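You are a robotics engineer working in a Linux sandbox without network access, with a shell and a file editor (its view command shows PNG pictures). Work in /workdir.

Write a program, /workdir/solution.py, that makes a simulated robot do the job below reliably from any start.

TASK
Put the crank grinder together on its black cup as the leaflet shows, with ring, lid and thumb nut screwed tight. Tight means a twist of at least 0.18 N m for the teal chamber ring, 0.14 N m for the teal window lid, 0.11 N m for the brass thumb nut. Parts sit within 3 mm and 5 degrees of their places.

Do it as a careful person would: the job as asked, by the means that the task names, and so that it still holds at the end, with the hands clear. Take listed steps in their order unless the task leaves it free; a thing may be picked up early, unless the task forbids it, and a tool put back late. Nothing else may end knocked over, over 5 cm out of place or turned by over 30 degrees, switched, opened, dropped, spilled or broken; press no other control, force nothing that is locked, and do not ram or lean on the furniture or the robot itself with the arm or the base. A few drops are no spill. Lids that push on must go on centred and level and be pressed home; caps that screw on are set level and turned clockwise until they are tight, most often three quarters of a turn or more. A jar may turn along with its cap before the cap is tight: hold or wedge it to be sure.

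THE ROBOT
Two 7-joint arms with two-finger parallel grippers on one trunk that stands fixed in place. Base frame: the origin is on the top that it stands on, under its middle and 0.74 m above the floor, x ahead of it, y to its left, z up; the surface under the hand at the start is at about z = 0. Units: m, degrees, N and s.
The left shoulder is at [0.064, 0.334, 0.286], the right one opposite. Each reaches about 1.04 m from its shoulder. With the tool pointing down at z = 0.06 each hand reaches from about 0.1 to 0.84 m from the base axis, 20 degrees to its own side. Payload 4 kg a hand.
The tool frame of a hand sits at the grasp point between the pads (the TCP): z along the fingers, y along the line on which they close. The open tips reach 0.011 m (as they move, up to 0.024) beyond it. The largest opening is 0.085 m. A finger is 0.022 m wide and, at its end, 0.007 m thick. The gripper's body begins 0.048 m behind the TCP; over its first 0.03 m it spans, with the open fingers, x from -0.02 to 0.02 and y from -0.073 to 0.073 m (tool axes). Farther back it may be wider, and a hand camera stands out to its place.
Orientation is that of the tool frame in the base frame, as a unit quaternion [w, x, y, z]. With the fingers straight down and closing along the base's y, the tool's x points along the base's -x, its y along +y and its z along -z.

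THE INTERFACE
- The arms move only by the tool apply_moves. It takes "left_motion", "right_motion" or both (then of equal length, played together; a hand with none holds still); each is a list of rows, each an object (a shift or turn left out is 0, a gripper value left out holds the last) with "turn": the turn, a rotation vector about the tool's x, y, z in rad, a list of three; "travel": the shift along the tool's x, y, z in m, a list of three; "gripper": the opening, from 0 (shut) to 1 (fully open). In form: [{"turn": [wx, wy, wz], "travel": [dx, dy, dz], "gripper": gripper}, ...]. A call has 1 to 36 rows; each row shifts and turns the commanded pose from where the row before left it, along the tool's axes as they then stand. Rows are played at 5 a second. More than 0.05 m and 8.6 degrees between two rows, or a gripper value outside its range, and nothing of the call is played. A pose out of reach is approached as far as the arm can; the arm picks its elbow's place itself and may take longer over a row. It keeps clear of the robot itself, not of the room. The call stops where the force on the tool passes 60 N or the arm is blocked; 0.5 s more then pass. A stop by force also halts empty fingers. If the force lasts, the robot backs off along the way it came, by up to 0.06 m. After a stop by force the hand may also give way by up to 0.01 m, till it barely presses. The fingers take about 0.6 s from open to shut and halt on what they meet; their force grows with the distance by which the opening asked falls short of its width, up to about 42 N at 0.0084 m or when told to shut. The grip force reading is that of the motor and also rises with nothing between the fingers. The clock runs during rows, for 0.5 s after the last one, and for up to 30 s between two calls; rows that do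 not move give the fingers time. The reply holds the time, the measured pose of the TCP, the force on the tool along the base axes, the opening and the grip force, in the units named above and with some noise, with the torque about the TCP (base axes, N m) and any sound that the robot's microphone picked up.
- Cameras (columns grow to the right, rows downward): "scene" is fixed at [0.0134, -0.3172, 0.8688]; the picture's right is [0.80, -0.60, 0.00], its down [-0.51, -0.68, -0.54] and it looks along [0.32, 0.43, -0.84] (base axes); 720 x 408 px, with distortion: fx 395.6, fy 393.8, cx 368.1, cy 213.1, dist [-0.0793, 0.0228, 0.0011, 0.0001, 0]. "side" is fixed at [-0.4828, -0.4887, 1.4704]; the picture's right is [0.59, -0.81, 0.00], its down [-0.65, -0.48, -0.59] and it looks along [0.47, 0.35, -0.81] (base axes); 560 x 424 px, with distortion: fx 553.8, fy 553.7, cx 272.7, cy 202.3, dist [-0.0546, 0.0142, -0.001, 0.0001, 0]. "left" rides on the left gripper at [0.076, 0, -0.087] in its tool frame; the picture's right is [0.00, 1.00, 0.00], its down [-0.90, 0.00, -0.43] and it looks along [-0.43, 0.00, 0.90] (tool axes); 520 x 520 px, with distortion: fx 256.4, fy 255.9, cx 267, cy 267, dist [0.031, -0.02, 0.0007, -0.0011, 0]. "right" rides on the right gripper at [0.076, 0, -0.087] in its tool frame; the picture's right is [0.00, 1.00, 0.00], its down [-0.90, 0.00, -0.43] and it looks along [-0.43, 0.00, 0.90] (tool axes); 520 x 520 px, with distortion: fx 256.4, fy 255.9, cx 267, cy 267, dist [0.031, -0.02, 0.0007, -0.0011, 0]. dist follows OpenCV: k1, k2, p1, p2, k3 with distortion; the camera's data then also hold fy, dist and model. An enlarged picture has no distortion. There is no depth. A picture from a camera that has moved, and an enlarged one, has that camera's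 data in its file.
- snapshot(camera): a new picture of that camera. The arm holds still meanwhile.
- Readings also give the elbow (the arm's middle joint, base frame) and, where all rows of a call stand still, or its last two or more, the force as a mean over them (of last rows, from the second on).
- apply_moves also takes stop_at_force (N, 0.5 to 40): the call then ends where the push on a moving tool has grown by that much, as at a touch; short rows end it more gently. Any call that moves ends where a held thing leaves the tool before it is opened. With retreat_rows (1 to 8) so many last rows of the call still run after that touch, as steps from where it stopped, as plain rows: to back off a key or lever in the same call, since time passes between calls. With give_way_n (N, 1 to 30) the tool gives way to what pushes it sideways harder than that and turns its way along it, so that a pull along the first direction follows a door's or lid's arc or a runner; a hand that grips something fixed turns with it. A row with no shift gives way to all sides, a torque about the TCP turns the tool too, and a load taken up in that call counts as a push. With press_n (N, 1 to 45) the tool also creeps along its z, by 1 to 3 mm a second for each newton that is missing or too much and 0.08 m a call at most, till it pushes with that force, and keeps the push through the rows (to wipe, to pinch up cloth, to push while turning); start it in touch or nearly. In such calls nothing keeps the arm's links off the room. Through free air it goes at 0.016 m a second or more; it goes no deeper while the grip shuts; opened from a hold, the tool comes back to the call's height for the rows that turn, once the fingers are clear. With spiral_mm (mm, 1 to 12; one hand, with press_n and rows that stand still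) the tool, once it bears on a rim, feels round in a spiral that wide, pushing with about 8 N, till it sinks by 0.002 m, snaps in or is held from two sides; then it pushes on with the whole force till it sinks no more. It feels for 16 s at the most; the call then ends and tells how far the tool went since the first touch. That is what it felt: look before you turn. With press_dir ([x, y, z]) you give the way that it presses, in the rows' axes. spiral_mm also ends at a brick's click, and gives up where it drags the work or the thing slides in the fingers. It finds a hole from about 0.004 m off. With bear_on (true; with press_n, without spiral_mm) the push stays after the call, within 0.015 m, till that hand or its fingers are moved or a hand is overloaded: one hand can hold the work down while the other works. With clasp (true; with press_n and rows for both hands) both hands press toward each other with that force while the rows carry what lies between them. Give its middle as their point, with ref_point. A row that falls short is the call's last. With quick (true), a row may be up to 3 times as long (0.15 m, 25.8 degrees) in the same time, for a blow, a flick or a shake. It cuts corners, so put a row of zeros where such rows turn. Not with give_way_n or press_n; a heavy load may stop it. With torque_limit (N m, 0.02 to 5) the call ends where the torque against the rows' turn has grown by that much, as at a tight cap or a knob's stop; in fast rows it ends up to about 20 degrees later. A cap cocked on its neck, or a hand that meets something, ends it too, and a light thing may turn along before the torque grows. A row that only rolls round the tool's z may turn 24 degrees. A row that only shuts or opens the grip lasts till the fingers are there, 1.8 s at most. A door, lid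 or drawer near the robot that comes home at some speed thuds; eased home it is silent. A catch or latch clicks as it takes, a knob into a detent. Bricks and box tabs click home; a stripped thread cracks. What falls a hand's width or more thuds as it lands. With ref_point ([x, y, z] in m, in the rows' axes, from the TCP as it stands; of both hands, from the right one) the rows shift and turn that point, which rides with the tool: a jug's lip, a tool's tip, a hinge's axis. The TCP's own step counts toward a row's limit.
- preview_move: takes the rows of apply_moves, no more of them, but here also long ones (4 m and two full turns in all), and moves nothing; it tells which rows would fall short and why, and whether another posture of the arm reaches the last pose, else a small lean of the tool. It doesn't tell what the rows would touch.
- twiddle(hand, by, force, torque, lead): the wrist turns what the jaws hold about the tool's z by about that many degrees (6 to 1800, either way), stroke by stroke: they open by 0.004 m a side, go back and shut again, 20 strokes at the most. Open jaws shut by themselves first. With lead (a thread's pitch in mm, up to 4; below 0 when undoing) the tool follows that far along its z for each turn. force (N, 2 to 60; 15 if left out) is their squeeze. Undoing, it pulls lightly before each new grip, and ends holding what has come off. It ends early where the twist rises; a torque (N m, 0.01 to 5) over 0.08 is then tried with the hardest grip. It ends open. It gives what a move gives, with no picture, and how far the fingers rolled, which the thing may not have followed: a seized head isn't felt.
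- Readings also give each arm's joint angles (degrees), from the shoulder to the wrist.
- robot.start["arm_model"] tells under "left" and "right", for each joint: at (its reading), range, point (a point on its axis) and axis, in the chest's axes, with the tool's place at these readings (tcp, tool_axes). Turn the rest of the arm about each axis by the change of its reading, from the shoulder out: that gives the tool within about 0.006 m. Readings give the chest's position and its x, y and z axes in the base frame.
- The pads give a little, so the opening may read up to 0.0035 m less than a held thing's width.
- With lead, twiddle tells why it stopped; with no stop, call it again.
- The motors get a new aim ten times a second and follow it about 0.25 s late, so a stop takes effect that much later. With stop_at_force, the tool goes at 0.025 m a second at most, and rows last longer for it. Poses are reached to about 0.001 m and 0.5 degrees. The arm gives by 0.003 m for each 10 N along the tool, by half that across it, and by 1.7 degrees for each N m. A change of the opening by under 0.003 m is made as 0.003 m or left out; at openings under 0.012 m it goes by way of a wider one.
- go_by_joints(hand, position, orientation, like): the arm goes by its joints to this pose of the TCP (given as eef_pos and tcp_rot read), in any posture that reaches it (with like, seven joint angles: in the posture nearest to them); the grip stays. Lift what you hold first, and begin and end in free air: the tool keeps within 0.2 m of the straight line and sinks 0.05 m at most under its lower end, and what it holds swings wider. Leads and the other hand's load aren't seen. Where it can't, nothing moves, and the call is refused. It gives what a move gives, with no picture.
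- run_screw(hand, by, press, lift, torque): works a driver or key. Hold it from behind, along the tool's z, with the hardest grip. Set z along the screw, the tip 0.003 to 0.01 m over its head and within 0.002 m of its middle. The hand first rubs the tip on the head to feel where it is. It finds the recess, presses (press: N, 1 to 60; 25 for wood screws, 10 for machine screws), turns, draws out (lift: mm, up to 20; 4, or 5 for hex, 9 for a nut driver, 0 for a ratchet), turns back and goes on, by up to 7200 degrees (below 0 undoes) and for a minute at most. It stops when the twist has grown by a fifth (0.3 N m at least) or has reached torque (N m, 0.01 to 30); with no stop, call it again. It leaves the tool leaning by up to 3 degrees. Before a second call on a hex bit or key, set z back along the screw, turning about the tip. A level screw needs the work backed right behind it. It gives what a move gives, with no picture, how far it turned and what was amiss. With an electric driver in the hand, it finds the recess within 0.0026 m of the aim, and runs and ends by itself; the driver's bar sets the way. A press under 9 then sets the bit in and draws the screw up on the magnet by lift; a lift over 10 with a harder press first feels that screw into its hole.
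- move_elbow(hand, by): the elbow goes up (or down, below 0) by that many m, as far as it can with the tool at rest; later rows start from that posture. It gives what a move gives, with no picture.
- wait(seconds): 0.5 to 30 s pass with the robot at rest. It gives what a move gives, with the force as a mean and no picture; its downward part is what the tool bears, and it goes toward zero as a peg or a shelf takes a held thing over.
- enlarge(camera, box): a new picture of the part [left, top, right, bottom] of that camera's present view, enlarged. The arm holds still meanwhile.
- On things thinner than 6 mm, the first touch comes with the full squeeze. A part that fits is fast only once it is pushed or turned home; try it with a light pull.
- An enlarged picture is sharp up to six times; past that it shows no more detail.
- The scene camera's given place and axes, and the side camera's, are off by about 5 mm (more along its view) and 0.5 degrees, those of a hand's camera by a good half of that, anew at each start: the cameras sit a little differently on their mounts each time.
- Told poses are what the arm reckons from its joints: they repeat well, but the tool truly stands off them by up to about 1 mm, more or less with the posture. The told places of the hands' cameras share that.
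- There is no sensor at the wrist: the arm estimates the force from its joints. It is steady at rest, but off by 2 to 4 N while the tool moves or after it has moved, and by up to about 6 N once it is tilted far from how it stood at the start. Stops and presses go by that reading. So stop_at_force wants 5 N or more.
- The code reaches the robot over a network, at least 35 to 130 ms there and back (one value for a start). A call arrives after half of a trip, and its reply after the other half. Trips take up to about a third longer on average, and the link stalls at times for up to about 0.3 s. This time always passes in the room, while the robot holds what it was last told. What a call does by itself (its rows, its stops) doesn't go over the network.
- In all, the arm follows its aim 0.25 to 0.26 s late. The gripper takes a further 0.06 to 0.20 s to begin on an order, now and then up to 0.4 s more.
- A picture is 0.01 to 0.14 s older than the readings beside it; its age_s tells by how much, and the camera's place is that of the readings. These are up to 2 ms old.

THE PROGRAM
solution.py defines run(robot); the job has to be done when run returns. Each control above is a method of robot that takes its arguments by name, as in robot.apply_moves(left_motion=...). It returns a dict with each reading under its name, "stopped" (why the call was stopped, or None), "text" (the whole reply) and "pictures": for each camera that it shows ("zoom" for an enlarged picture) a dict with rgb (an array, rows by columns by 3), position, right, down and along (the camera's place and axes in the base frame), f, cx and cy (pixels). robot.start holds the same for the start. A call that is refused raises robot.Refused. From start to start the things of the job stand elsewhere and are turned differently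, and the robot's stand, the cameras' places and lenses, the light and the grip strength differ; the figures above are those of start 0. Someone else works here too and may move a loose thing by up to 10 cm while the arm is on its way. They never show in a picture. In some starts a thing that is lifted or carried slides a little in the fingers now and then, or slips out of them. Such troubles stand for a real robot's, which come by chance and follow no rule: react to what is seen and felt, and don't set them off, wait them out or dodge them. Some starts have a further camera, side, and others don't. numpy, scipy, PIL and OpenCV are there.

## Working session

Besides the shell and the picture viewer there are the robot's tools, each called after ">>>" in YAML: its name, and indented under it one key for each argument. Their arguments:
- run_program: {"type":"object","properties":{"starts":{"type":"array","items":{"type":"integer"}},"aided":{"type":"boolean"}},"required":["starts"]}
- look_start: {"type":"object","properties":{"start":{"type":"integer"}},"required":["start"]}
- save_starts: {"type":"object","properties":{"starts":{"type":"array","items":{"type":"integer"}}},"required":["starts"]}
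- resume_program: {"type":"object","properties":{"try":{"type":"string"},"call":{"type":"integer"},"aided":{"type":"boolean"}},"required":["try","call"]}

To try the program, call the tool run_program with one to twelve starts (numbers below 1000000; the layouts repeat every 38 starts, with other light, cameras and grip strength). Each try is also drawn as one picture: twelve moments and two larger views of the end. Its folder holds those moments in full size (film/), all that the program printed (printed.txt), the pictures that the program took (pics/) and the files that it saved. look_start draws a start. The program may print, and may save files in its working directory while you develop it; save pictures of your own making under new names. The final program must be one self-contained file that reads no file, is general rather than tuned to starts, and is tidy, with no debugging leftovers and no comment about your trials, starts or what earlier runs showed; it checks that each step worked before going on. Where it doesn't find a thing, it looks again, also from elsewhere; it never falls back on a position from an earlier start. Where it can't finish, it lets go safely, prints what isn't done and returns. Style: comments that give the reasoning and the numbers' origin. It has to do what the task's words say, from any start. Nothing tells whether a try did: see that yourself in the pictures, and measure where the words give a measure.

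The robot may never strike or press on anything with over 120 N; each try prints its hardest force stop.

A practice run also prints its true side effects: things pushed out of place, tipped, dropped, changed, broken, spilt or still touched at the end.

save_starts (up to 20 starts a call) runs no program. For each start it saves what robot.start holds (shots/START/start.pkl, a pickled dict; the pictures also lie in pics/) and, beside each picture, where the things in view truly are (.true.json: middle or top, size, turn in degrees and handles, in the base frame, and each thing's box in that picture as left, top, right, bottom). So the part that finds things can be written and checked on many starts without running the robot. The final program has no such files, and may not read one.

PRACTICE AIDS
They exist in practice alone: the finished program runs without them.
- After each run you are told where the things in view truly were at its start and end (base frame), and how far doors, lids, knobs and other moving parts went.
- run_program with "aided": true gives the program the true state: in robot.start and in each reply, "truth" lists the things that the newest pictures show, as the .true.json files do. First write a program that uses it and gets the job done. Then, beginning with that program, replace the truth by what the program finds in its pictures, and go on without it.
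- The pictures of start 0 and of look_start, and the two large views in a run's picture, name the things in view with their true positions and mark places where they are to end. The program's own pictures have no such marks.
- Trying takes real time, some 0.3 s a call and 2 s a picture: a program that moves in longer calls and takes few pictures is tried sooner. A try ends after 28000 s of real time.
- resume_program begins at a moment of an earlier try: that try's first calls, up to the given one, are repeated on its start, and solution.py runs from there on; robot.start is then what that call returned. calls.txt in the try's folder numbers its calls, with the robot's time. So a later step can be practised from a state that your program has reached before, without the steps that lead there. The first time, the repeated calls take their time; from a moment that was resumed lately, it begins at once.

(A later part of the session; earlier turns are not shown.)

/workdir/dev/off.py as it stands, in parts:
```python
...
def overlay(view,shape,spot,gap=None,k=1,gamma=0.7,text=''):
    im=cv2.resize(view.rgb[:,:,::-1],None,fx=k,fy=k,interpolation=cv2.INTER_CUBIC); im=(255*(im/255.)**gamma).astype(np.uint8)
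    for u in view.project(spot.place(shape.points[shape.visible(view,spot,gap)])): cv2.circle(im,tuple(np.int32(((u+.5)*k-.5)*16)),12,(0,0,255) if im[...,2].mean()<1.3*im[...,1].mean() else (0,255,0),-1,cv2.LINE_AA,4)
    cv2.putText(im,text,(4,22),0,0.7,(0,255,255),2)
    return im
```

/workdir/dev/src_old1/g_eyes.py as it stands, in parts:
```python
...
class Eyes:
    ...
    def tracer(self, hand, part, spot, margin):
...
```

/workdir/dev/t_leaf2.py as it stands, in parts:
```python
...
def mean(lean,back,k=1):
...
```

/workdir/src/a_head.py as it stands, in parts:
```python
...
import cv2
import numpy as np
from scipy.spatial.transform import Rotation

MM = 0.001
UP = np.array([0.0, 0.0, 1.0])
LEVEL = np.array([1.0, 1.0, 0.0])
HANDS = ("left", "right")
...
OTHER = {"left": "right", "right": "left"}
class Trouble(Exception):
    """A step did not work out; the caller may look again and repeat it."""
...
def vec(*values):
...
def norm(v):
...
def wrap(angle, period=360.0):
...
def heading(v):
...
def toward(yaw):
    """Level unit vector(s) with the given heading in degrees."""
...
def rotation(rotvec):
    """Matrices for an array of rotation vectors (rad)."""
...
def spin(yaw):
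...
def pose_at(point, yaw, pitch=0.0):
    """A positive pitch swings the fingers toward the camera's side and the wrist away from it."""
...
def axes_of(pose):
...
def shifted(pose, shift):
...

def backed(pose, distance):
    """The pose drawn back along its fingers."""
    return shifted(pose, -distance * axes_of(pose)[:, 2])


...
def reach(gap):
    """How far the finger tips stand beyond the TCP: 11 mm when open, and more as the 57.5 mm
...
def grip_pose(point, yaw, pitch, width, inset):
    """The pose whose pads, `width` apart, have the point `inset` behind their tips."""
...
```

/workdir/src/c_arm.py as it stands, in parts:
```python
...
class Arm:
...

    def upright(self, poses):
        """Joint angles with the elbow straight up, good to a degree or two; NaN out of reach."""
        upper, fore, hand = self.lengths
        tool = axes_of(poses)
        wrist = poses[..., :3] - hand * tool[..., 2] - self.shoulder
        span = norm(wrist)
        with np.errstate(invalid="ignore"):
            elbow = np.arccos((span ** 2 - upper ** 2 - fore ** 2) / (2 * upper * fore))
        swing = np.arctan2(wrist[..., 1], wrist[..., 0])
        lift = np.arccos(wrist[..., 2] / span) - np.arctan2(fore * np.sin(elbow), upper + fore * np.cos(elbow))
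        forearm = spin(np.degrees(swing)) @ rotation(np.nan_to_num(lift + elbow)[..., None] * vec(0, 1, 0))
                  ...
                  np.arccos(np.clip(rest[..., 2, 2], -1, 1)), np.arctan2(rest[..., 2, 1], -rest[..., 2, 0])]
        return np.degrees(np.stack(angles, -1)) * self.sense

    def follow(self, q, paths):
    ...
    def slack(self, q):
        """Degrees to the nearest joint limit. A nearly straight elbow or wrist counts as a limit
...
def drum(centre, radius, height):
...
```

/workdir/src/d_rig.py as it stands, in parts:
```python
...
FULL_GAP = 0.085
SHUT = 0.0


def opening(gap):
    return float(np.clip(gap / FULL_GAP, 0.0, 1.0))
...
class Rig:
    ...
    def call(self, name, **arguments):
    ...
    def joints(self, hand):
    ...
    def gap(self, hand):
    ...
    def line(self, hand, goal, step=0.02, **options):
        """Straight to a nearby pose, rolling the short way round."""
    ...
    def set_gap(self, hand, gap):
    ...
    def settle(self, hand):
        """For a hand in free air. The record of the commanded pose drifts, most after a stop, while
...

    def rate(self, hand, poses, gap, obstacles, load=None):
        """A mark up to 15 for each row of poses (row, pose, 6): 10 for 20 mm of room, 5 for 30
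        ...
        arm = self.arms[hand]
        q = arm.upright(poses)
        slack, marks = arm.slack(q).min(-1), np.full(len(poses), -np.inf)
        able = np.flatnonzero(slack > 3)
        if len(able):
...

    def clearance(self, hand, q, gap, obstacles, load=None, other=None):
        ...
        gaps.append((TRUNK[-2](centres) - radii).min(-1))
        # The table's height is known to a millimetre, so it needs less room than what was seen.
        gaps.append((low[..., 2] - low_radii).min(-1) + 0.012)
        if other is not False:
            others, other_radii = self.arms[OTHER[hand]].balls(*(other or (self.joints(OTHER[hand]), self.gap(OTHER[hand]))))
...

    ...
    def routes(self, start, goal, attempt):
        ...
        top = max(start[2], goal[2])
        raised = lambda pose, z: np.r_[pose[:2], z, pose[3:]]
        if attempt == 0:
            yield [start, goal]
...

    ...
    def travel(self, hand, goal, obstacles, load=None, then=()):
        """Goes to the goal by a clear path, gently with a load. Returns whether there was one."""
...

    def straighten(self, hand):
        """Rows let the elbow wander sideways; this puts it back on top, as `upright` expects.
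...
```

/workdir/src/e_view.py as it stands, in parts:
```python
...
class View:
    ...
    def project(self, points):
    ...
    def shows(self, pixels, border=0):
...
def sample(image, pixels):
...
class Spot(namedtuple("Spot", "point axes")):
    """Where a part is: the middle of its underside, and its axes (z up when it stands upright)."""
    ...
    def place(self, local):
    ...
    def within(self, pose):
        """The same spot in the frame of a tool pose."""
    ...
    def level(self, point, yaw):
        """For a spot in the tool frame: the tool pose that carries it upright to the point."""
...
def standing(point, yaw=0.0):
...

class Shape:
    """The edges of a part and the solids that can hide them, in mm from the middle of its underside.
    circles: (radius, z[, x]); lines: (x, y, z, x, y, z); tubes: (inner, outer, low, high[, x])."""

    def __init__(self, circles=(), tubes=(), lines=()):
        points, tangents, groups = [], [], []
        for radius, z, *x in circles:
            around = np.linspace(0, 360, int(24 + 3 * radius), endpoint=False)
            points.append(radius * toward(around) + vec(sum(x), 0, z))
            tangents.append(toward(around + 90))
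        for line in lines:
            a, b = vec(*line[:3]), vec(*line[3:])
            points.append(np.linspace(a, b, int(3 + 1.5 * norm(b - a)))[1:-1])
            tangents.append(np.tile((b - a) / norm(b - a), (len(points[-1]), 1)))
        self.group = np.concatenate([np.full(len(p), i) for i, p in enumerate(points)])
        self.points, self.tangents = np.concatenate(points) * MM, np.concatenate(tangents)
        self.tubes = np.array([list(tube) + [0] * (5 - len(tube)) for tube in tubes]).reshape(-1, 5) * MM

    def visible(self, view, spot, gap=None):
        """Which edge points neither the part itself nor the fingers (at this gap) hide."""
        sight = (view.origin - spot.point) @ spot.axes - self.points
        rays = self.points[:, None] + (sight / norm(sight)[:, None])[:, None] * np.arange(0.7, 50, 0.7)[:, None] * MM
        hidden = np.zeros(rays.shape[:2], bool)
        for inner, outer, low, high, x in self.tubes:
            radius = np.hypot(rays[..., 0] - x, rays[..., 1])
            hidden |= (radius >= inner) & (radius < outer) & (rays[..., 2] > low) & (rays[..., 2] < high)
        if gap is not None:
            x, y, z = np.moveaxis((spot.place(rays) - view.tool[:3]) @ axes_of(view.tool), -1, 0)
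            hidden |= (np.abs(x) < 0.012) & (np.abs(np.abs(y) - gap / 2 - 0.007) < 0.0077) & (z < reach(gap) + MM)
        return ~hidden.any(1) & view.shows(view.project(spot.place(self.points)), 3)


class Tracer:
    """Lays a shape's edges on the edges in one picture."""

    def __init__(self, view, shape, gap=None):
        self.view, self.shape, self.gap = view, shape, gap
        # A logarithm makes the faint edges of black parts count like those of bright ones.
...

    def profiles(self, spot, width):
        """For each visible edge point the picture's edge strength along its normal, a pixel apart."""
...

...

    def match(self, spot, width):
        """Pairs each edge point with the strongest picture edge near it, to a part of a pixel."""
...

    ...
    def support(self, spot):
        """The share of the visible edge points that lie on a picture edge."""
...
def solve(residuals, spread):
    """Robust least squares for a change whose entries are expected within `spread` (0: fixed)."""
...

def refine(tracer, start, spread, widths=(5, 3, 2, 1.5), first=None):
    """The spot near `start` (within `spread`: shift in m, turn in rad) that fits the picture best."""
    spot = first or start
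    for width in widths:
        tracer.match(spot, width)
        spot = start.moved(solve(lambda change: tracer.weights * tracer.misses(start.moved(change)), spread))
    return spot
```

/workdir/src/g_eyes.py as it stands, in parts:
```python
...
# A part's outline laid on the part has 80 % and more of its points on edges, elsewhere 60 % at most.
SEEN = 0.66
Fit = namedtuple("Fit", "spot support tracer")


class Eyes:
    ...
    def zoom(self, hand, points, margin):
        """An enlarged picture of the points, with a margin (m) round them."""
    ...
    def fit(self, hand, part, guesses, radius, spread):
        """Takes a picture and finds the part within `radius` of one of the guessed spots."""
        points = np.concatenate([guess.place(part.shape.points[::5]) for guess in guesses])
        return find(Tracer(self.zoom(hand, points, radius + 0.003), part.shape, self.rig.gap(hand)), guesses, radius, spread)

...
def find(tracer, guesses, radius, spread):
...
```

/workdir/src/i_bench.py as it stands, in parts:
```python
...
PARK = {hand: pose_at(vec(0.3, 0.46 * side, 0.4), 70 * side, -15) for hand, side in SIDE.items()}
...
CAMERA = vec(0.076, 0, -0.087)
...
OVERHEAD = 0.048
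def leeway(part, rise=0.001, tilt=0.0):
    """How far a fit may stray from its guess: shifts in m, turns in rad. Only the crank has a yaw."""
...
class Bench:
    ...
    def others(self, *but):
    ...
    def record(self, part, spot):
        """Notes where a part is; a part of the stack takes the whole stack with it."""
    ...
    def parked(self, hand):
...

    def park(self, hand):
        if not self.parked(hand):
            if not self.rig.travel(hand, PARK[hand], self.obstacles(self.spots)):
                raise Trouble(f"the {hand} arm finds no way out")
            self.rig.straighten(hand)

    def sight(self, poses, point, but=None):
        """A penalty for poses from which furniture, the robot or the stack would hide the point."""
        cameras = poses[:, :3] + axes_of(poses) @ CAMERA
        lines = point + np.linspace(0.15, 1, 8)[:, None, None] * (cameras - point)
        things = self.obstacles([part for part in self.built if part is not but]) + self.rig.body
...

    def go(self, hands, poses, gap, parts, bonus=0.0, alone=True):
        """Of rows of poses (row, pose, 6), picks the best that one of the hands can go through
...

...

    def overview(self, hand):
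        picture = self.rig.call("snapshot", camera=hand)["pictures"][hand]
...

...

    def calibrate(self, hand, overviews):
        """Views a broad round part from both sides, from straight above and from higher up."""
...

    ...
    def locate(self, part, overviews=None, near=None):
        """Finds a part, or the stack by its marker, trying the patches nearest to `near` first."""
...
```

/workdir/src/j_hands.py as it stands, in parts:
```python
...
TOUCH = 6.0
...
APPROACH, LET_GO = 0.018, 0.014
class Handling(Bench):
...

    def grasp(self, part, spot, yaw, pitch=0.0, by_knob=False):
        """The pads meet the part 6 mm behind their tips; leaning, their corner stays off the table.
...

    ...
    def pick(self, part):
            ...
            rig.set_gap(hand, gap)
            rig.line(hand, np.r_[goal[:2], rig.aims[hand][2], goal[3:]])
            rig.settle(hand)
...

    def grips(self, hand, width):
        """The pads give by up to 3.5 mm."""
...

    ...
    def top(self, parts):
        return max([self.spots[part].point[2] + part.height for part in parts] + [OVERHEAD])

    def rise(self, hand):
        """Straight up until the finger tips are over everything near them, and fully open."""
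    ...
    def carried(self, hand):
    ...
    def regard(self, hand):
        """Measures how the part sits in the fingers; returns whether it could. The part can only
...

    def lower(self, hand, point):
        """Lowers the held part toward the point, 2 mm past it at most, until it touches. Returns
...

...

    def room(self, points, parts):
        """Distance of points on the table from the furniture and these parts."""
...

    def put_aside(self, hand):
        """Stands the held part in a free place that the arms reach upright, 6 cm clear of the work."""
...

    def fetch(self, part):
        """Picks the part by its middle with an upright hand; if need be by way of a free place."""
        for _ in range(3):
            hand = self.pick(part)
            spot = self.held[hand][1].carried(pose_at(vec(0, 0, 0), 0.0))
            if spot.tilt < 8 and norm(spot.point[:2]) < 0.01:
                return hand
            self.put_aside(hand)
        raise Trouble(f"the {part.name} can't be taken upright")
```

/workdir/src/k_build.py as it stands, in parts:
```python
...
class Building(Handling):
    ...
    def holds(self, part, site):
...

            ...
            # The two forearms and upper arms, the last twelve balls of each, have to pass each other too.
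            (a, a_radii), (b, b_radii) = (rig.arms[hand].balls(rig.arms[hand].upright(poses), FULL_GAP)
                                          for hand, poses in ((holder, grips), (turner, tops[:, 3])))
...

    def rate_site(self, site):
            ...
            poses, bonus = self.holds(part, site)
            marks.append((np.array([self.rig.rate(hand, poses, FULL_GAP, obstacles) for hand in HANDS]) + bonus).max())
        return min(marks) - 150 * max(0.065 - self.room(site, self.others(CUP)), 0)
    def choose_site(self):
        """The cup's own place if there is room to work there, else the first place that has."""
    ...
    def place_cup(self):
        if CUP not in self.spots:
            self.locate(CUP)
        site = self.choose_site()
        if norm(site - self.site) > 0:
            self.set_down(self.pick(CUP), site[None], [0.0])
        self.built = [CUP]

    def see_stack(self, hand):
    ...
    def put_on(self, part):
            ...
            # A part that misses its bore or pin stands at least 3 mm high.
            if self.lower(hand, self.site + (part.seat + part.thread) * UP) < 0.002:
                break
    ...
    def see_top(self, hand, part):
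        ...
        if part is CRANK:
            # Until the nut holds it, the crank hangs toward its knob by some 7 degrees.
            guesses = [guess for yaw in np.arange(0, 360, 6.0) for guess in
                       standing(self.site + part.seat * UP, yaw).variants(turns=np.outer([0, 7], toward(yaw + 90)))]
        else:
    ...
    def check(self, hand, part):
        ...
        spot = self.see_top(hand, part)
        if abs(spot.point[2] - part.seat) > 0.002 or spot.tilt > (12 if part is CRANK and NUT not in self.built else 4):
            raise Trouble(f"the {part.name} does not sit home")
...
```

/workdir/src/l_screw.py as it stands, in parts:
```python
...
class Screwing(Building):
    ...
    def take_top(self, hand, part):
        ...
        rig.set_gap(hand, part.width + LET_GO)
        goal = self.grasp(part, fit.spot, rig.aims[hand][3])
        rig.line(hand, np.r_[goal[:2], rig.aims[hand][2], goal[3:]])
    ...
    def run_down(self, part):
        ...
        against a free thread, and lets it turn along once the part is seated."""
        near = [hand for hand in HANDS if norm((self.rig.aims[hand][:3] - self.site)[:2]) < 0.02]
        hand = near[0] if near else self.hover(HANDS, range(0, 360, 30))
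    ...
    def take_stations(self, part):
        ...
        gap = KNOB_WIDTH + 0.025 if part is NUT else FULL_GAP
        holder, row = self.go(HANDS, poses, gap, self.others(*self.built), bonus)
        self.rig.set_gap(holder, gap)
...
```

View /tmp/m.png

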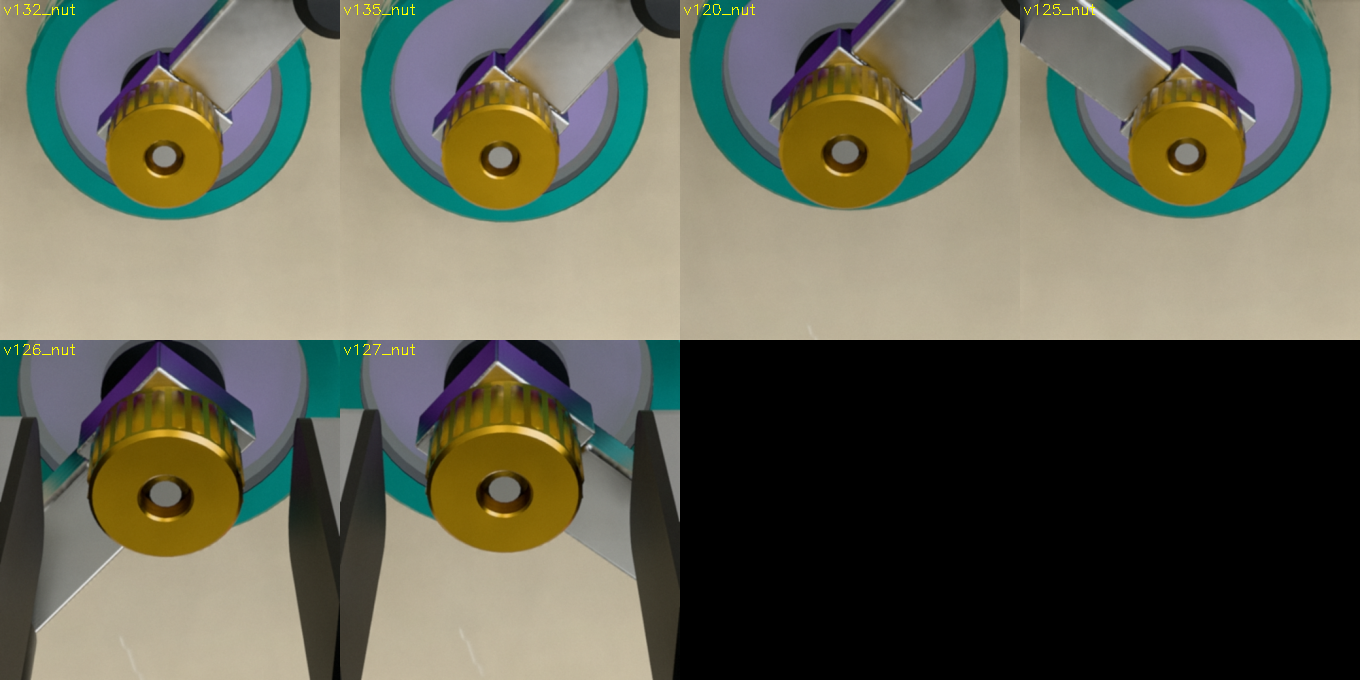

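```bash
cd /workdir && cat > dev/ed.py <<'E'
def sub(f,a,b):
    f='/workdir/src/'+f; s=open(f).read(); assert s.count(a)==1,(f,s.count(a),a); open(f,'w').write(s.replace(a,b))
def between(f,a,b,new):
    f='/workdir/src/'+f; s=open(f).read(); assert s.count(a)==1,(f,s.count(a),a); i=s.index(a); j=s.index(b,i) if b else len(s); open(f,'w').write(s[:i]+new+s[j:])
E
python3 - <<'E'
exec(open('/workdir/dev/ed.py').read())
# ---- arm: flipped wrist
sub('c_arm.py','''    def upright(self, poses):
        """Joint angles with the elbow straight up, good to a degree or two; NaN out of reach."""''','''    def upright(self, poses, flip=False):
        """Joint angles with the elbow straight up, good to a degree or two; NaN out of reach.
        With `flip` the wrist bends the other way, which suits a level hand."""''')
sub('c_arm.py','''        return np.degrees(np.stack(angles, -1)) * self.sense
''','''        q = np.degrees(np.stack(angles, -1)) * self.sense
        return wrap(q * vec(1, 1, 1, 1, 1, -1, 1) + vec(0, 0, 0, 0, 180, 0, 180)) if flip else q
''')
sub('a_head.py','''def backed(pose''','''def raised(pose, height):
    return np.r_[pose[:2], height, pose[3:]]


def backed(pose''')
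sub('d_rig.py','''        raised = lambda pose, z: np.r_[pose[:2], z, pose[3:]]
''','')
sub('d_rig.py','''SHUT = 0.0
''','''SHUT = 0.0
# A move by joints may sink by 5 cm; from this height it still clears the leaflet's top at 0.265 m.
ALOFT = 0.4
''')
sub('d_rig.py','def rate(self, hand, poses, gap, obstacles, load=None):','def rate(self, hand, poses, gap, obstacles, load=None, flip=False):')
sub('d_rig.py','q = arm.upright(poses)\n','q = arm.upright(poses, flip)\n')
sub('d_rig.py','''        # The table's height is known to a millimetre, so it needs less room than what was seen.
        gaps.append((low[..., 2] - low_radii).min(-1) + 0.012)
''','''        # The table's height is known to a millimetre, so it needs half the room of what was seen;
        # finger tips and load, the small balls, are meant to get down to it.
        above = low[..., 2] - low_radii
        gaps.append(np.where(low_radii < 0.011, above + 0.012, 2 * above - 0.004).min(-1))
''')
between('d_rig.py','    def straighten(self, hand):',None,'''    def leap(self, hand, goal, obstacles, flip=False):
        """Takes an empty hand up aloft and from there by its joints to above the goal, elbow up.
        Unlike rows, this can flip the wrist. Returns whether it could."""
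        goal = raised(goal, ALOFT)
        like, (x, y, z, w) = self.arms[hand].upright(goal, flip), Rotation.from_matrix(axes_of(goal)).as_quat()
        if self.arms[hand].slack(like) < 0:
            return False
        if self.aims[hand][2] < ALOFT - 0.01 and not self.travel(hand, raised(self.aims[hand], ALOFT), obstacles):
            return False
        try:
            stopped = self.call("go_by_joints", hand=hand, position=goal[:3].tolist(), orientation=[w, x, y, z], like=like.tolist())["stopped"]
        except Trouble:
            return False
        self.aims[hand] = self.pose(hand) if stopped else goal
        return not stopped
''')
# ---- bench
between('i_bench.py','    def park(self, hand):','    def sight(','''    def park(self, hand):
        rig, obstacles = self.rig, self.obstacles(self.spots)
        if self.parked(hand):
            return
        arrived = rig.joints(hand)[5] > 0 and rig.travel(hand, PARK[hand], obstacles)
        # Rows let the elbow wander sideways; a move by joints puts it back on top.
        if not (arrived and abs(rig.joints(hand)[2]) < 25) and not rig.leap(hand, PARK[hand], obstacles) and not arrived:
            raise Trouble(f"the {hand} arm finds no way out")

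''')
between('i_bench.py','    def go(self','    def overview(','''    def go(self, hands, poses, gap, parts, bonus=0.0, alone=True, flip=False):
        """Of rows of poses (row, pose, 6), picks the best that one of the hands can go through
        clear of the parts, and brings that hand to the row's first pose. Returns hand and row."""
        rig, obstacles = self.rig, self.obstacles(parts)
        marks = np.array([rig.rate(hand, poses, gap, obstacles, self.load(hand), flip) - self.parked(hand) for hand in hands]) + bonus
        for attempt in range(8):
            which, row = np.unravel_index(marks.argmax(), marks.shape)
            if marks[which, row] == -np.inf:
                break
            hand, load, goal = hands[which], self.load(hands[which]), poses[row, 0]
            if alone:
                self.park(OTHER[hand])
            # A load passes over the loose parts; it need not keep its distance from them too.
            way = self.obstacles(self.spots if load is None else self.built)
            if not flip and rig.travel(hand, goal, way, load, list(poses[row, 1:])):
                return hand, row
            if load is None and rig.leap(hand, goal, way, flip) and rig.travel(hand, goal, way, load, list(poses[row, 1:])):
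                return hand, row
            marks[which, norm(wrap(poses[:, 0, 3:] - goal[3:])) < 22] = -np.inf
        raise Trouble("no arm finds a clear way there")

    def look_at(self, point, distance, but=None, earlier=()):
        """Points a hand's fingers at the point from about that distance, with its camera 12 cm
        from where the earlier views were taken if it can. Returns the hand."""
        choices = np.array([(yaw, pitch, more) for yaw in range(0, 360, 20) for pitch in (0, -25, 25) for more in (0, 0.08)], float)
        poses = np.array([backed(pose_at(point, yaw, pitch), distance + more) for yaw, pitch, more in choices])
        bonus = self.sight(poses, point, but) - np.abs(choices[:, 1]) / 10 - 30 * choices[:, 2]
        for view in earlier:
            bonus += 100 * np.minimum(norm((poses[:, :3] + axes_of(poses) @ CAMERA - view.origin)[:, :2]) - 0.12, 0)
        return self.go(HANDS, poses[:, None], FULL_GAP, self.spots, bonus)[0]

''')
sub('k_build.py','''rig.arms[hand].upright(poses), FULL_GAP)''','''rig.arms[hand].upright(poses, hand == holder), FULL_GAP)''')
sub('k_build.py','self.rig.rate(hand, poses, FULL_GAP, obstacles) for hand','self.rig.rate(hand, poses, FULL_GAP, obstacles, flip=True) for hand')
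sub('l_screw.py','self.others(*self.built), bonus)','self.others(*self.built), bonus, flip=True)')
sub('l_screw.py','''        near = [hand for hand in HANDS if norm((self.rig.aims[hand][:3] - self.site)[:2]) < 0.02]''','''        near = [hand for hand in HANDS if norm(self.rig.aims[hand][:3] - self.spots[part].point) < 0.05]''')
sub('k_build.py','''        if abs(spot.point[2] - part.seat) > 0.002 or spot.tilt > (12 if part is CRANK and NUT not in self.built else 4):''','''        # A loose crank hangs askew; one that has missed its square stands 8 mm high.
        height, tilt = (0.004, 14) if part is CRANK and NUT not in self.built else (0.002, 4)
        if abs(spot.point[2] - part.seat) > height or spot.tilt > tilt:''')
sub('k_build.py','by some 7 degrees','by 5 to 10 degrees')
sub('k_build.py','np.outer([0, 7], toward','np.outer([0, 5, 10], toward')

# ---- shapes
between('e_view.py','class Shape:','class Tracer:','''class Shape:
    """The edges of a part and the solids that can hide them, in mm from the middle of its underside.
    circles: (radius, z[, x]); lines: (x, y, z, x, y, z); tubes: (inner, outer, low, high[, x]);
    walls: (radius, low, high[, x]), which show an edge where the sight grazes them."""

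    def __init__(self, circles=(), tubes=(), lines=(), walls=()):
        edges = []
        for radius, z, *x in circles:
            around = np.linspace(0, 360, int(24 + 3 * radius), endpoint=False)
            edges.append(np.c_[radius * toward(around) + vec(sum(x), 0, z), toward(around + 90), 0 * toward(around)])
        straights = [(vec(*line[:3]), vec(*line[3:]), vec(0, 0, 0), 1.5) for line in lines]
        straights += [(radius * out + vec(sum(x), 0, low), radius * out + vec(sum(x), 0, high), out, 0.7)
                      for radius, low, high, *x in walls for out in toward(np.arange(0, 360, 10.0))]
        for a, b, out, density in straights:
            points = np.linspace(a, b, int(3 + density * norm(b - a)))[1:-1]
            edges.append(np.c_[points, np.tile(np.r_[(b - a) / norm(b - a), out], (len(points), 1))])
        points, self.tangents, self.outward = np.hsplit(np.concatenate(edges), 3)
        self.points = points * MM
        self.tubes = np.array([list(tube) + [0] * (5 - len(tube)) for tube in tubes]).reshape(-1, 5) * MM

    def visible(self, view, spot, gap=None):
        """The indices of the edge points that neither the part itself nor the fingers (at this gap) hide."""
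        sight = (view.origin - spot.point) @ spot.axes - self.points
        grazed = np.abs((sight * self.outward).sum(1)) <= np.sin(np.radians(5)) * norm(sight[:, :2])
        index = np.flatnonzero(grazed & view.shows(view.project(spot.place(self.points)), 3))
        rays = self.points[index, None] + (sight / norm(sight)[:, None])[index, None] * np.arange(0.7, 56, 0.7)[:, None] * MM
        hidden = np.zeros(rays.shape[:2], bool)
        for inner, outer, low, high, x in self.tubes:
            square = (rays[..., 0] - x) ** 2 + rays[..., 1] ** 2
            hidden |= (square >= inner ** 2) & (square < outer ** 2) & (rays[..., 2] > low) & (rays[..., 2] < high)
        if gap is not None:
            x, y, z = np.moveaxis((spot.place(rays) - view.tool[:3]) @ axes_of(view.tool), -1, 0)
            hidden |= (np.abs(x) < 0.012) & (np.abs(np.abs(y) - gap / 2 - 0.007) < 0.0077) & (z < reach(gap) + MM)
        return index[~hidden.any(1)]


''')
between('e_view.py','    def profiles(self','    def match(','''    def outline(self, spot):
        """The visible edge points: their indices, pixels, and normals in the picture."""
        index = self.shape.visible(self.view, spot, self.gap)
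        if len(index) < 12:
            raise Trouble("the part is out of the picture")
        points = self.shape.points[index]
        pixels = self.view.project(spot.place(points))
        along = self.view.project(spot.place(points + 0.1 * MM * self.shape.tangents[index])) - pixels
        return index, pixels, along[:, ::-1] * vec(1, -1) / norm(along)[:, None]

    def profiles(self, spot, width):
        """The outline, and for each of its points the picture's edge strength along its normal, a pixel apart."""
        index, pixels, normals = self.outline(spot)
        across = pixels[:, None] + np.arange(-width - 1, width + 2)[:, None] * normals[:, None]
        values = sum(sample(self.image, across + k * normals[:, None, ::-1] * vec(-1, 1)) for k in (-2, 0, 2)) / 3
        return index, pixels, normals, norm(values[:, 2:] - values[:, :-2]) / 2

    def search(self, spot, radius):
        """The level shift, up to `radius`, that puts most of the part's edges on edges, and its score."""
        scale = self.view.scale(spot.point)
        width = int(radius * scale * 1.1) + 2
        index, pixels, normals, strength = self.profiles(spot, width)
        strength = np.minimum(strength, 0.12) ** 0.5
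        steps = np.arange(-radius, radius, 1.5 / scale)
        grid = np.stack(np.meshgrid(steps, steps), -1).reshape(-1, 2)
        grid = grid[norm(grid) <= radius]
        points = spot.place(self.shape.points[index])
        slopes = np.array([((self.view.project(points + MM * axis) - pixels) * normals).sum(1) / MM for axis in np.eye(3)[:2]])
        columns = np.clip(np.rint(grid @ slopes).astype(int) + width, 0, 2 * width)
        score = strength[np.arange(len(index)), columns].mean(1)
        return Spot(spot.point + np.r_[grid[score.argmax()], 0], spot.axes), score.max()

    def sweep(self, spots, radius):
        """A coarse search for many spots, in cells of 1 mm: for each its best score and the line
        of sight on which it then lies."""
        cell, span = self.view.scale(spots[0].point) * MM, int(radius / MM)
        image = cv2.GaussianBlur(self.image, (0, 0), 0.3 * cell)
        dy, dx = np.gradient(image, axis=(0, 1))
        edges = np.array([np.minimum(norm(dx * x + dy * y) * cell, 0.25) for x, y, _ in toward(np.arange(0, 180, 22.5))])
        # Texture has edges of all directions: only what one direction has over the others counts.
        edges = np.sqrt(np.maximum(edges - 0.7 * edges.mean(0), 0))
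        edges = np.array([cv2.resize(cv2.GaussianBlur(edge, (0, 0), 0.6 * cell), None, fx=1 / cell, fy=1 / cell) for edge in edges])
        windows = sliding_window_view(np.pad(edges, ((0, 0), (span, span + 2), (span, span + 2))), (2 * span + 1,) * 2, (1, 2))
        scores, sights = [], []
        for spot in spots:
            _, pixels, normals = self.outline(spot)
            columns, rows = (pixels / cell).astype(int).T
            score = windows[np.rint(heading(normals) / 22.5).astype(int) % 8, rows, columns].mean(0)
            shift = (vec(*np.unravel_index(score.argmax(), score.shape))[::-1] - span) * cell
            scores.append(score.max())
            sights.append(self.view.axes @ np.r_[(self.view.project(spot.point) + shift - self.view.middle) / self.view.focal, 1])
        return np.array(scores), np.array(sights) / norm(np.array(sights))[:, None]

''')
sub('e_view.py','''def refine(tracer, start, spread, widths=(5, 3, 2, 1.5), first=None):''','''def refine(tracer, start, spread, widths=(5, 3, 2, 1.5)):''')
sub('e_view.py','spot = first or start','spot = start')
sub('a_head.py','import numpy as np\n','import numpy as np\nfrom numpy.lib.stride_tricks import sliding_window_view\n')
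E
sed -i 's/spot.place(shape.points\[shape.visible(view,spot,gap)\])/spot.place(shape.points[shape.visible(view,spot,gap)])/' dev/off.py
cat > src/f_parts.py <<'E'


# ---------------------------------------------------------------- the parts

def square(half, z):
    corners = [(half, half), (-half, half), (-half, -half), (half, -half)]
    return [(*a, z, *b, z) for a, b in zip(corners, corners[1:] + corners[:1])]


# Where the pads go on a part (m), how far apart they then are, and whether it is round there.
Grip = namedtuple("Grip", "point width round")


def grip_at(z, width, x=0.0, is_round=True):
    return Grip(vec(x, 0, z) * MM, width * MM, is_round)


class Part:
    """Sizes in mm, measured on enlarged pictures. patch: least and greatest breadth of its patch of
    colour, and that patch's height; grip: for putting it on; spare: the grip for a part that lies
    over; seat: height of its underside in the finished grinder; bulk: drums (x, radius, height)
    that cover it; thread: its length and pitch; top: the edges by which it is measured when it
    stands; rest: its other edges."""

    def __init__(self, name, colour, patch, grip, spare, seat, bulk, top, rest, thread=(0, 0)):
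        self.name, self.colour, self.patch = name, colour, np.array(patch) * MM
        self.grip, self.spare, self.width, self.seat = grip, spare, grip.width, seat * MM
        self.thread, self.pitch = np.array(thread) * MM
        around = toward(np.arange(0, 360, 45.0))
        self.drums = np.array([[vec(x, 0, z) + radius * out for z in (0, height) for out in around] for x, radius, height in bulk]) * MM
        self.height = self.drums[..., 2].max()
        self.middle = vec(spare.point[0], 0, self.patch[2])
        self.shape = Shape(**top)
        self.whole = Shape(**{kind: top.get(kind, []) + rest.get(kind, []) for kind in ("circles", "tubes", "lines", "walls")})

    def top(self, spot):
        return spot.place(self.drums)[..., 2].max()

    def obstacles(self, spot):
        return [drum(rims.mean(0), norm((rims - rims.mean(0))[:, :2]).max(), rims[:, 2].max()) for rims in spot.place(self.drums)]

    def balls(self, spot):
        """Balls of 6 mm radius just inside the part's rims, which are what could strike something."""
        inward = self.drums.mean(1, keepdims=True) - self.drums
        centres = self.drums + 0.006 * (np.sign(inward) * UP + inward * LEVEL / norm(inward * LEVEL)[..., None])
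        return np.insert(spot.place(centres.reshape(-1, 3)), 3, 0.006, axis=1)

    def resting(self, axes, point):
        """The spot with these axes whose middle is over the point and whose lowest edge is level with it."""
        return Spot(point - np.r_[(axes @ self.middle)[:2], (self.whole.points @ axes[2]).min()], axes)


# The crank's knob: its distance from the shaft and its thickness.
CRANK_ARM, KNOB_WIDTH = 0.0421, 0.015
CUP = Part("cup", "black", (42, 80, 11), grip_at(9, 56), grip_at(8, 56), 0, [(0, 28, 21)],
           dict(circles=[(28, 15.5), (21.97, 20.35), (22.8, 21.2), (24, 21.3), (24.9, 20.2)],
                tubes=[(22.1, 27.8, 0, 15.3), (22.1, 24.7, 0, 20.1)]),
           dict(circles=[(28, 0.9), (27.1, 0)], tubes=[(0, 26.8, 0.2, 2)], walls=[(28, 1, 15.5)]))
SCREEN = Part("screen", "yellow", (36, 66, 8), grip_at(11.5, 49), grip_at(8, 49), 17.2, [(0, 24.5, 12.4)],
              dict(circles=[(24.55, 11.7), (23.8, 12.5), (18.42, 12)], tubes=[(18.5, 24.4, 4, 11.6)]),
              dict(circles=[(24.55, 4), (21.7, 0), (18.42, 0)], tubes=[(18.5, 21.5, 0.2, 4), (0, 18.5, 2, 3)], walls=[(24.55, 4, 11.7)]))
RING = Part("ring", "teal", (42, 80, 17), grip_at(18, 56), grip_at(14, 56), 16.2, [(0, 28, 33)],
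            dict(circles=[(27.95, 27.5), (21.95, 32.3), (22.8, 33.1), (24, 33.2), (24.7, 32)],
                 tubes=[(22.1, 27.8, 0, 27.3), (22.1, 24.6, 0, 31.9)]),
            dict(circles=[(28, 0.5), (25.3, 0)], walls=[(28, 1, 27.5)]), thread=(3.4, 1.5))
PLATE = Part("plate", "red", (36, 66, 10), grip_at(12, 49), grip_at(10, 49), 45.3, [(0, 24.5, 16)],
             dict(circles=[(24.55, 15.25), (22.28, 15.35), (22.9, 16.1), (23.85, 16.2), (1.5, 14.6)], tubes=[(22.4, 24.4, 4, 15.2)]),
             dict(circles=[(24.55, 4), (21.7, 0), (18.42, 0)], tubes=[(18.5, 21.5, 0.2, 4), (0, 22.4, 4.2, 6)], walls=[(24.55, 4, 15.2)]))
ROTOR = Part("rotor", "purple", (28, 58, 9), grip_at(20, 12), grip_at(9, 43), 52.5, [(0, 21.5, 11), (0, 6, 41)],
             dict(circles=[(21.55, 10.5), (6.05, 21.3), (2, 41.2), (3, 39.9)],
                  tubes=[(0, 21.4, 7, 10.4), (0, 5.9, 0, 21.2), (0, 4.5, 0, 30), (0, 2.9, 0, 39.8)]),
             dict(circles=[(21.55, 7), (4, 0)], walls=[(6.05, 11, 21.3), (3, 30, 39.9)]))
LID = Part("lid", "teal", (42, 80, 13), grip_at(13, 56), grip_at(11, 56), 44.8, [(0, 28, 22.5)],
           dict(circles=[(28, 21.4), (27.1, 22.5), (22.4, 22.5), (9.65, 22.5), (6.62, 22.6)], tubes=[(22.5, 27.8, 0, 21.3)]),
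           dict(circles=[(28, 0.5), (25.3, 0)], walls=[(28, 1, 21.4)]), thread=(2.9, 1.5))
CRANK = Part("crank", "black", (7, 28, 20), grip_at(7.5, 18, is_round=False), grip_at(20, 15, 42.1), 74.5,
             [(0, 12, 8), (21, 9, 8), (42, 9, 30.5)],
             dict(circles=[(7.48, 28.15, 42.1), (5.53, 30.5, 42.1)], tubes=[(0, 7.3, 8, 28, 42.1)],
                  lines=square(8.93, 7.7) + square(4.4, 7.7) + [(10, y, 7.35, 46, y, 7.35) for y in (-6.8, 6.8)]),
             dict(lines=square(8.93, 0), walls=[(7.48, 8, 28.15, 42.1)]))
NUT = Part("nut", "yellow", (10, 30, 7), grip_at(11, 20), grip_at(6, 20), 82.3, [(0, 10, 12)],
           dict(circles=[(9.45, 12), (10, 11.1), (3.45, 11.45)], tubes=[(3.6, 9.8, 0, 11)]),
           dict(circles=[(9.45, 0), (10, 0.9), (3.45, 0.55)], walls=[(10, 1, 11)]), thread=(5.8, 1))
# The order of the leaflet's eight steps.
ORDER = (CUP, SCREEN, RING, PLATE, ROTOR, LID, CRANK, NUT)
# The rotor's 8 mm square, which the crank's hole has to meet.
SHAFT = Shape(lines=square(4, 29.9) + square(4, 22), tubes=[(0, 3, 0, 40.5), (0, 3.9, 0, 29)])
# A part that leans by less than this counts as standing; a loose crank on its square hangs by 10 degrees.
STANDING = 14.0


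def attitudes(part):
    """Axes for the ways in which a part can lie, some 9 degrees apart. A round part may have any tilt.
    The crank stands or leans, lies on either side, or rests upside down on its knob and hub."""
    if part is CRANK:
        turns = [(x, y) for x in (-15, 0, 15) for y in (-30, -15, 0, 15)] + [(-90, 0), (90, 0), (0, 150)]
        return [spin(yaw) @ rotation(np.radians([x, y, 0])) for x, y in turns for yaw in np.arange(0, 360, 8.0)]
    return [spin(yaw) @ rotation([0, tilt, 0]) for tilt in np.linspace(0, np.pi, 21)
            for yaw in np.linspace(0, 360, int(1 + 40 * np.sin(tilt)), endpoint=False)]
E
python3 - <<'E'
exec(open('/workdir/dev/ed.py').read())
between('g_eyes.py','''        points = np.concatenate([guess.place(part.shape''','    def calibrate','''        shape = part.shape if min(guess.tilt for guess in guesses) < 40 else part.whole
        points = np.concatenate([guess.place(shape.points[::5]) for guess in guesses])
        return find(Tracer(self.zoom(hand, points, radius + 0.003), shape, self.rig.gap(hand)), guesses, radius, spread)

''')
open('/workdir/src/g_eyes.py','a').write('''

def find_lying(part, views, point, radius):
    """Finds a part however it lies, near a point on what bears it, in pictures from several sides."""
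    tracers = [Tracer(view, part.whole) for view in views]
    guesses = [part.resting(axes, point) for axes in attitudes(part)]
    scores, sights = zip(*(tracer.sweep(guesses, radius) for tracer in tracers))
    # A round part's own turn makes no difference, so its z axis alone tells two guesses apart.
    directions = np.array([guess.axes[:, 0 if part is CRANK else 2:].ravel() for guess in guesses])
    scores, fits = np.sum(scores, 0), []
    for _ in range(6):
        best = scores.argmax()
        scores[norm(directions - directions[best]) < 0.3] = -np.inf
        # The part lies where the lines of sight come nearest to each other.
        across = [np.eye(3) - np.outer(sight[best], sight[best]) for sight in sights]
        guess = Spot(np.linalg.solve(sum(across) + 1e-3 * np.eye(3), sum(a @ view.origin for a, view in zip(across, views))
                                     + 1e-3 * guesses[best].point), guesses[best].axes)
        spots = [refine(tracer, guess, (0.002,) * 3 + (0.08,) * 3, (8, 5, 3, 2, 1.5)) for tracer in tracers]
        supports = [tracer.support(spot) for tracer, spot in zip(tracers, spots)]
        fits.append(Fit(spots[np.argmax(supports)], np.mean(supports), tracers[np.argmax(supports)]))
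    return max(fits, key=lambda fit: fit.support)
''')
between('j_hands.py','    def grasp(self','    def grips(','''    def grasp(self, grip, spot, yaw, pitch=0.0):
        """The pads meet the part 6 mm behind their tips, but their corner stays 1.5 mm off the table."""
        point, lean = spot.place(grip.point), np.radians(pitch)
        point[2] = max(point[2], 0.0015 + 0.006 * np.cos(lean) + 0.011 * abs(np.sin(lean)))
        return grip_pose(point, yaw, pitch, grip.width, 0.006)

    def ways_to_take(self, part, spot):
        """Grip, yaw and pitch for each way. The jaws close along a level line, which on a tilted
        round part has to be the one across its axis."""
        axis, ways = spot.axes[:, 2], []
        stands = spot.tilt < STANDING
        for grip in (part.grip, part.spare) if part is CRANK else (part.grip if stands else part.spare,):
            if not grip.round:
                yaws = heading(spot.axes[:, 1]) + vec(90, -90) if abs(spot.axes[2, 1]) < 0.3 else []
            else:
                yaws = heading(axis) + (np.arange(0, 360, 10.0) if abs(axis[2]) > 0.97 else vec(0, 180))
            ways += [(grip, yaw, pitch) for yaw in yaws for pitch in (range(-36, 37, 12) if stands else range(-66, 67, 6))]
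        return ways

    def pick(self, part):
        """Takes a loose part and lifts it over the others. Returns the hand, and whether that holds
        it ready to be put on: by its own grip, with both upright."""
        rig = self.rig
        for _ in range(5):
            if part not in self.spots:
                self.locate(part)
            spot = self.spots[part]
            ways = self.ways_to_take(part, spot)
            goals = [self.grasp(grip, spot, yaw, pitch) for grip, yaw, pitch in ways]
            poses = np.array([[shifted(goal, (OVERHEAD + 0.014 - way[0].point[2]) * UP), goal] for way, goal in zip(ways, goals)])
            # The nearer the hand is to the part's axis, the more upright it can stand the part down.
            askew = np.degrees(np.arccos(np.clip(-axes_of(poses[:, 1])[:, :, 2] @ spot.axes[:, 2], -1, 1)))
            ready = np.array([grip is part.grip and pitch == 0 and spot.tilt < STANDING for grip, _, pitch in ways])
            bonus = self.sight(poses[:, 0], spot.point, part) + 7 * ready - askew / 5
            hand, row = self.go(HANDS, poses, ways[0][0].width + APPROACH, self.others(part), bonus)
            fit = self.eyes.fit(hand, part, [spot], 0.008, leeway(part))
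            if fit.support < (SEEN if spot.tilt < STANDING else GLIMPSED):
                self.locate(part, near=spot.point)
                continue
            seen = self.spots[part] = Spot(np.r_[fit.spot.point[:2], spot.point[2]], fit.spot.axes)
            grip, yaw, pitch = ways[row]
            goal = self.grasp(grip, seen, yaw + wrap(seen.yaw - spot.yaw) * ready[row], pitch)
            rig.set_gap(hand, grip.width + APPROACH)
            rig.line(hand, raised(goal, rig.aims[hand][2]))
            rig.settle(hand)
            if not rig.line(hand, goal, 0.005, stop_at_force=2 * TOUCH):
                rig.set_gap(hand, SHUT)
                if self.grips(hand, grip.width):
                    self.held[hand] = part, self.spots.pop(part).within(rig.pose(hand))
                    rig.shift(hand, OVERHEAD * UP, 0.012)
                    return hand, ready[row]
                rig.set_gap(hand, grip.width + APPROACH)
            self.rise(hand)
            self.locate(part, near=spot.point)
        raise Trouble(f"the {part.name} could not be picked up")

''')
sub('j_hands.py','self.spots[part].point[2] + part.height for part in parts','part.top(self.spots[part]) for part in parts')
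between('j_hands.py','    def lower(self','    def room(','''    def lower(self, hand, goal):
        """Lowers the held part toward the pose, 2 mm past it at most, until it touches. Returns
        how far above the pose the hand came to rest."""
        rig = self.rig
        rig.settle(hand)
        height = np.inf
        # A stop counts once a second push gets no farther: the force reading can stop a move by itself.
        while rig.line(hand, shifted(goal, -0.002 * UP), 0.0015, stop_at_force=TOUCH) and rig.pose(hand)[2] < height - 0.001:
            height = rig.pose(hand)[2]
            if height < goal[2] + 0.001:
                break
        return rig.pose(hand)[2] - goal[2]

    def release(self, hand):
        part, spot = self.held[hand][0], self.carried(hand)
        self.rig.set_gap(hand, self.rig.gap(hand) + LET_GO)
        del self.held[hand]
        self.record(part, standing(spot.point, spot.yaw if part is CRANK else 0.0))

    def placing(self, hand, point, yaw, lean):
        """The pose that rests the held part on the point, as upright as it gets with the hand
        leaning by `lean` at most."""
        part, inside = self.held[hand]
        pose = inside.level(point, yaw)
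        if norm(pose[4:]) > lean:
            pose[4:] *= lean / norm(pose[4:])
            spot = inside.carried(pose)
            pose[:3] += part.resting(spot.axes, point).point - spot.point
        return pose

    def land(self, hand, point, lean=90.0):
        """Brings the held part down from above the point until it rests there, and leaves it."""
        part = self.held[hand][0]
        self.regard(hand)
        goal = self.placing(hand, point, self.rig.aims[hand][3], lean)
        self.rig.line(hand, shifted(goal, 0.012 * UP), 0.01)
        self.lower(hand, goal)
        tilt = self.carried(hand).tilt
        self.release(hand)
        self.record(part, Spot(np.r_[self.spots[part].point[:2], point[2]], self.spots[part].axes))
        self.rise(hand)
        if tilt > STANDING:
            self.locate(part, near=point)

    def set_down(self, hand, points, bonus):
        """Stands the held part on the best of the points. The hand's bulk keeps it from leaning by
        more than 45 to 70 degrees; a part that is then past standing on its edge falls upright."""
        self.regard(hand)
        needed = norm(self.held[hand][1].level(points[0], 0.0)[4:])
        leans = [90.0] * (needed < 66) + [lean for lean in range(72, 29, -6) if lean < needed]
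        ways = [(index, yaw, lean) for index in range(len(points)) for yaw in np.arange(0, 360, 30.0) for lean in leans]
        goals = [self.placing(hand, points[index], yaw, lean) for index, yaw, lean in ways]
        poses = np.array([[shifted(goal, height * UP) for height in (OVERHEAD, 0.001)] for goal in goals])
        bonus = np.array([bonus[index] - max(needed - lean, 0) / 3 for index, _, lean in ways])
        index, _, lean = ways[self.go([hand], poses, self.rig.gap(hand) + LET_GO, self.spots, bonus)[1]]
        self.land(hand, points[index], lean)

''')
sub('j_hands.py','[:25]','[:16]')
between('j_hands.py','    def fetch(self',None,'''    def fetch(self, part):
        """Gets the part into a hand, ready to be put on; one that lies over or in a tight corner
        goes by way of a free place. Returns the hand."""
        for _ in range(5):
            hand, ready = self.pick(part)
            if ready:
                return hand
            self.put_aside(hand)
        raise Trouble(f"the {part.name} can't be taken upright")
''')
sub('g_eyes.py','''SEEN = 0.66
''','''SEEN = 0.66
# On a part that lies over, shadows and a low angle of view cost some of the edges.
GLIMPSED = 0.5
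''')
sub('k_build.py','''        if CUP not in self.spots:
            self.locate(CUP)
        site = self.choose_site()
        if norm(site - self.site) > 0:
            self.set_down(self.pick(CUP), site[None], [0.0])
''','''        if CUP not in self.spots:
            self.locate(CUP)
        site = self.choose_site()
        if norm(site - self.spots[CUP].point) > 0.001 or self.spots[CUP].tilt > 0:
            hand = self.fetch(CUP) if self.spots[CUP].tilt > STANDING else self.pick(CUP)[0]
            self.set_down(hand, site[None], [0.0])
''')
sub('k_build.py','self.lower(hand, self.site + (part.seat + part.thread) * UP)','self.lower(hand, inside.level(self.site + (part.seat + part.thread) * UP, yaw))')
sub('l_screw.py','self.grasp(part, fit.spot, rig.aims[hand][3])','self.grasp(part.grip, fit.spot, rig.aims[hand][3])')
sub('l_screw.py','rig.line(hand, np.r_[goal[:2], rig.aims[hand][2], goal[3:]])','rig.line(hand, raised(goal, rig.aims[hand][2]))')
E
grep -n "radius\b" src/[h-m]*.py | head; grep -n "\.tip\|\.bulk" src/*.py
```

```text
(no output)
```

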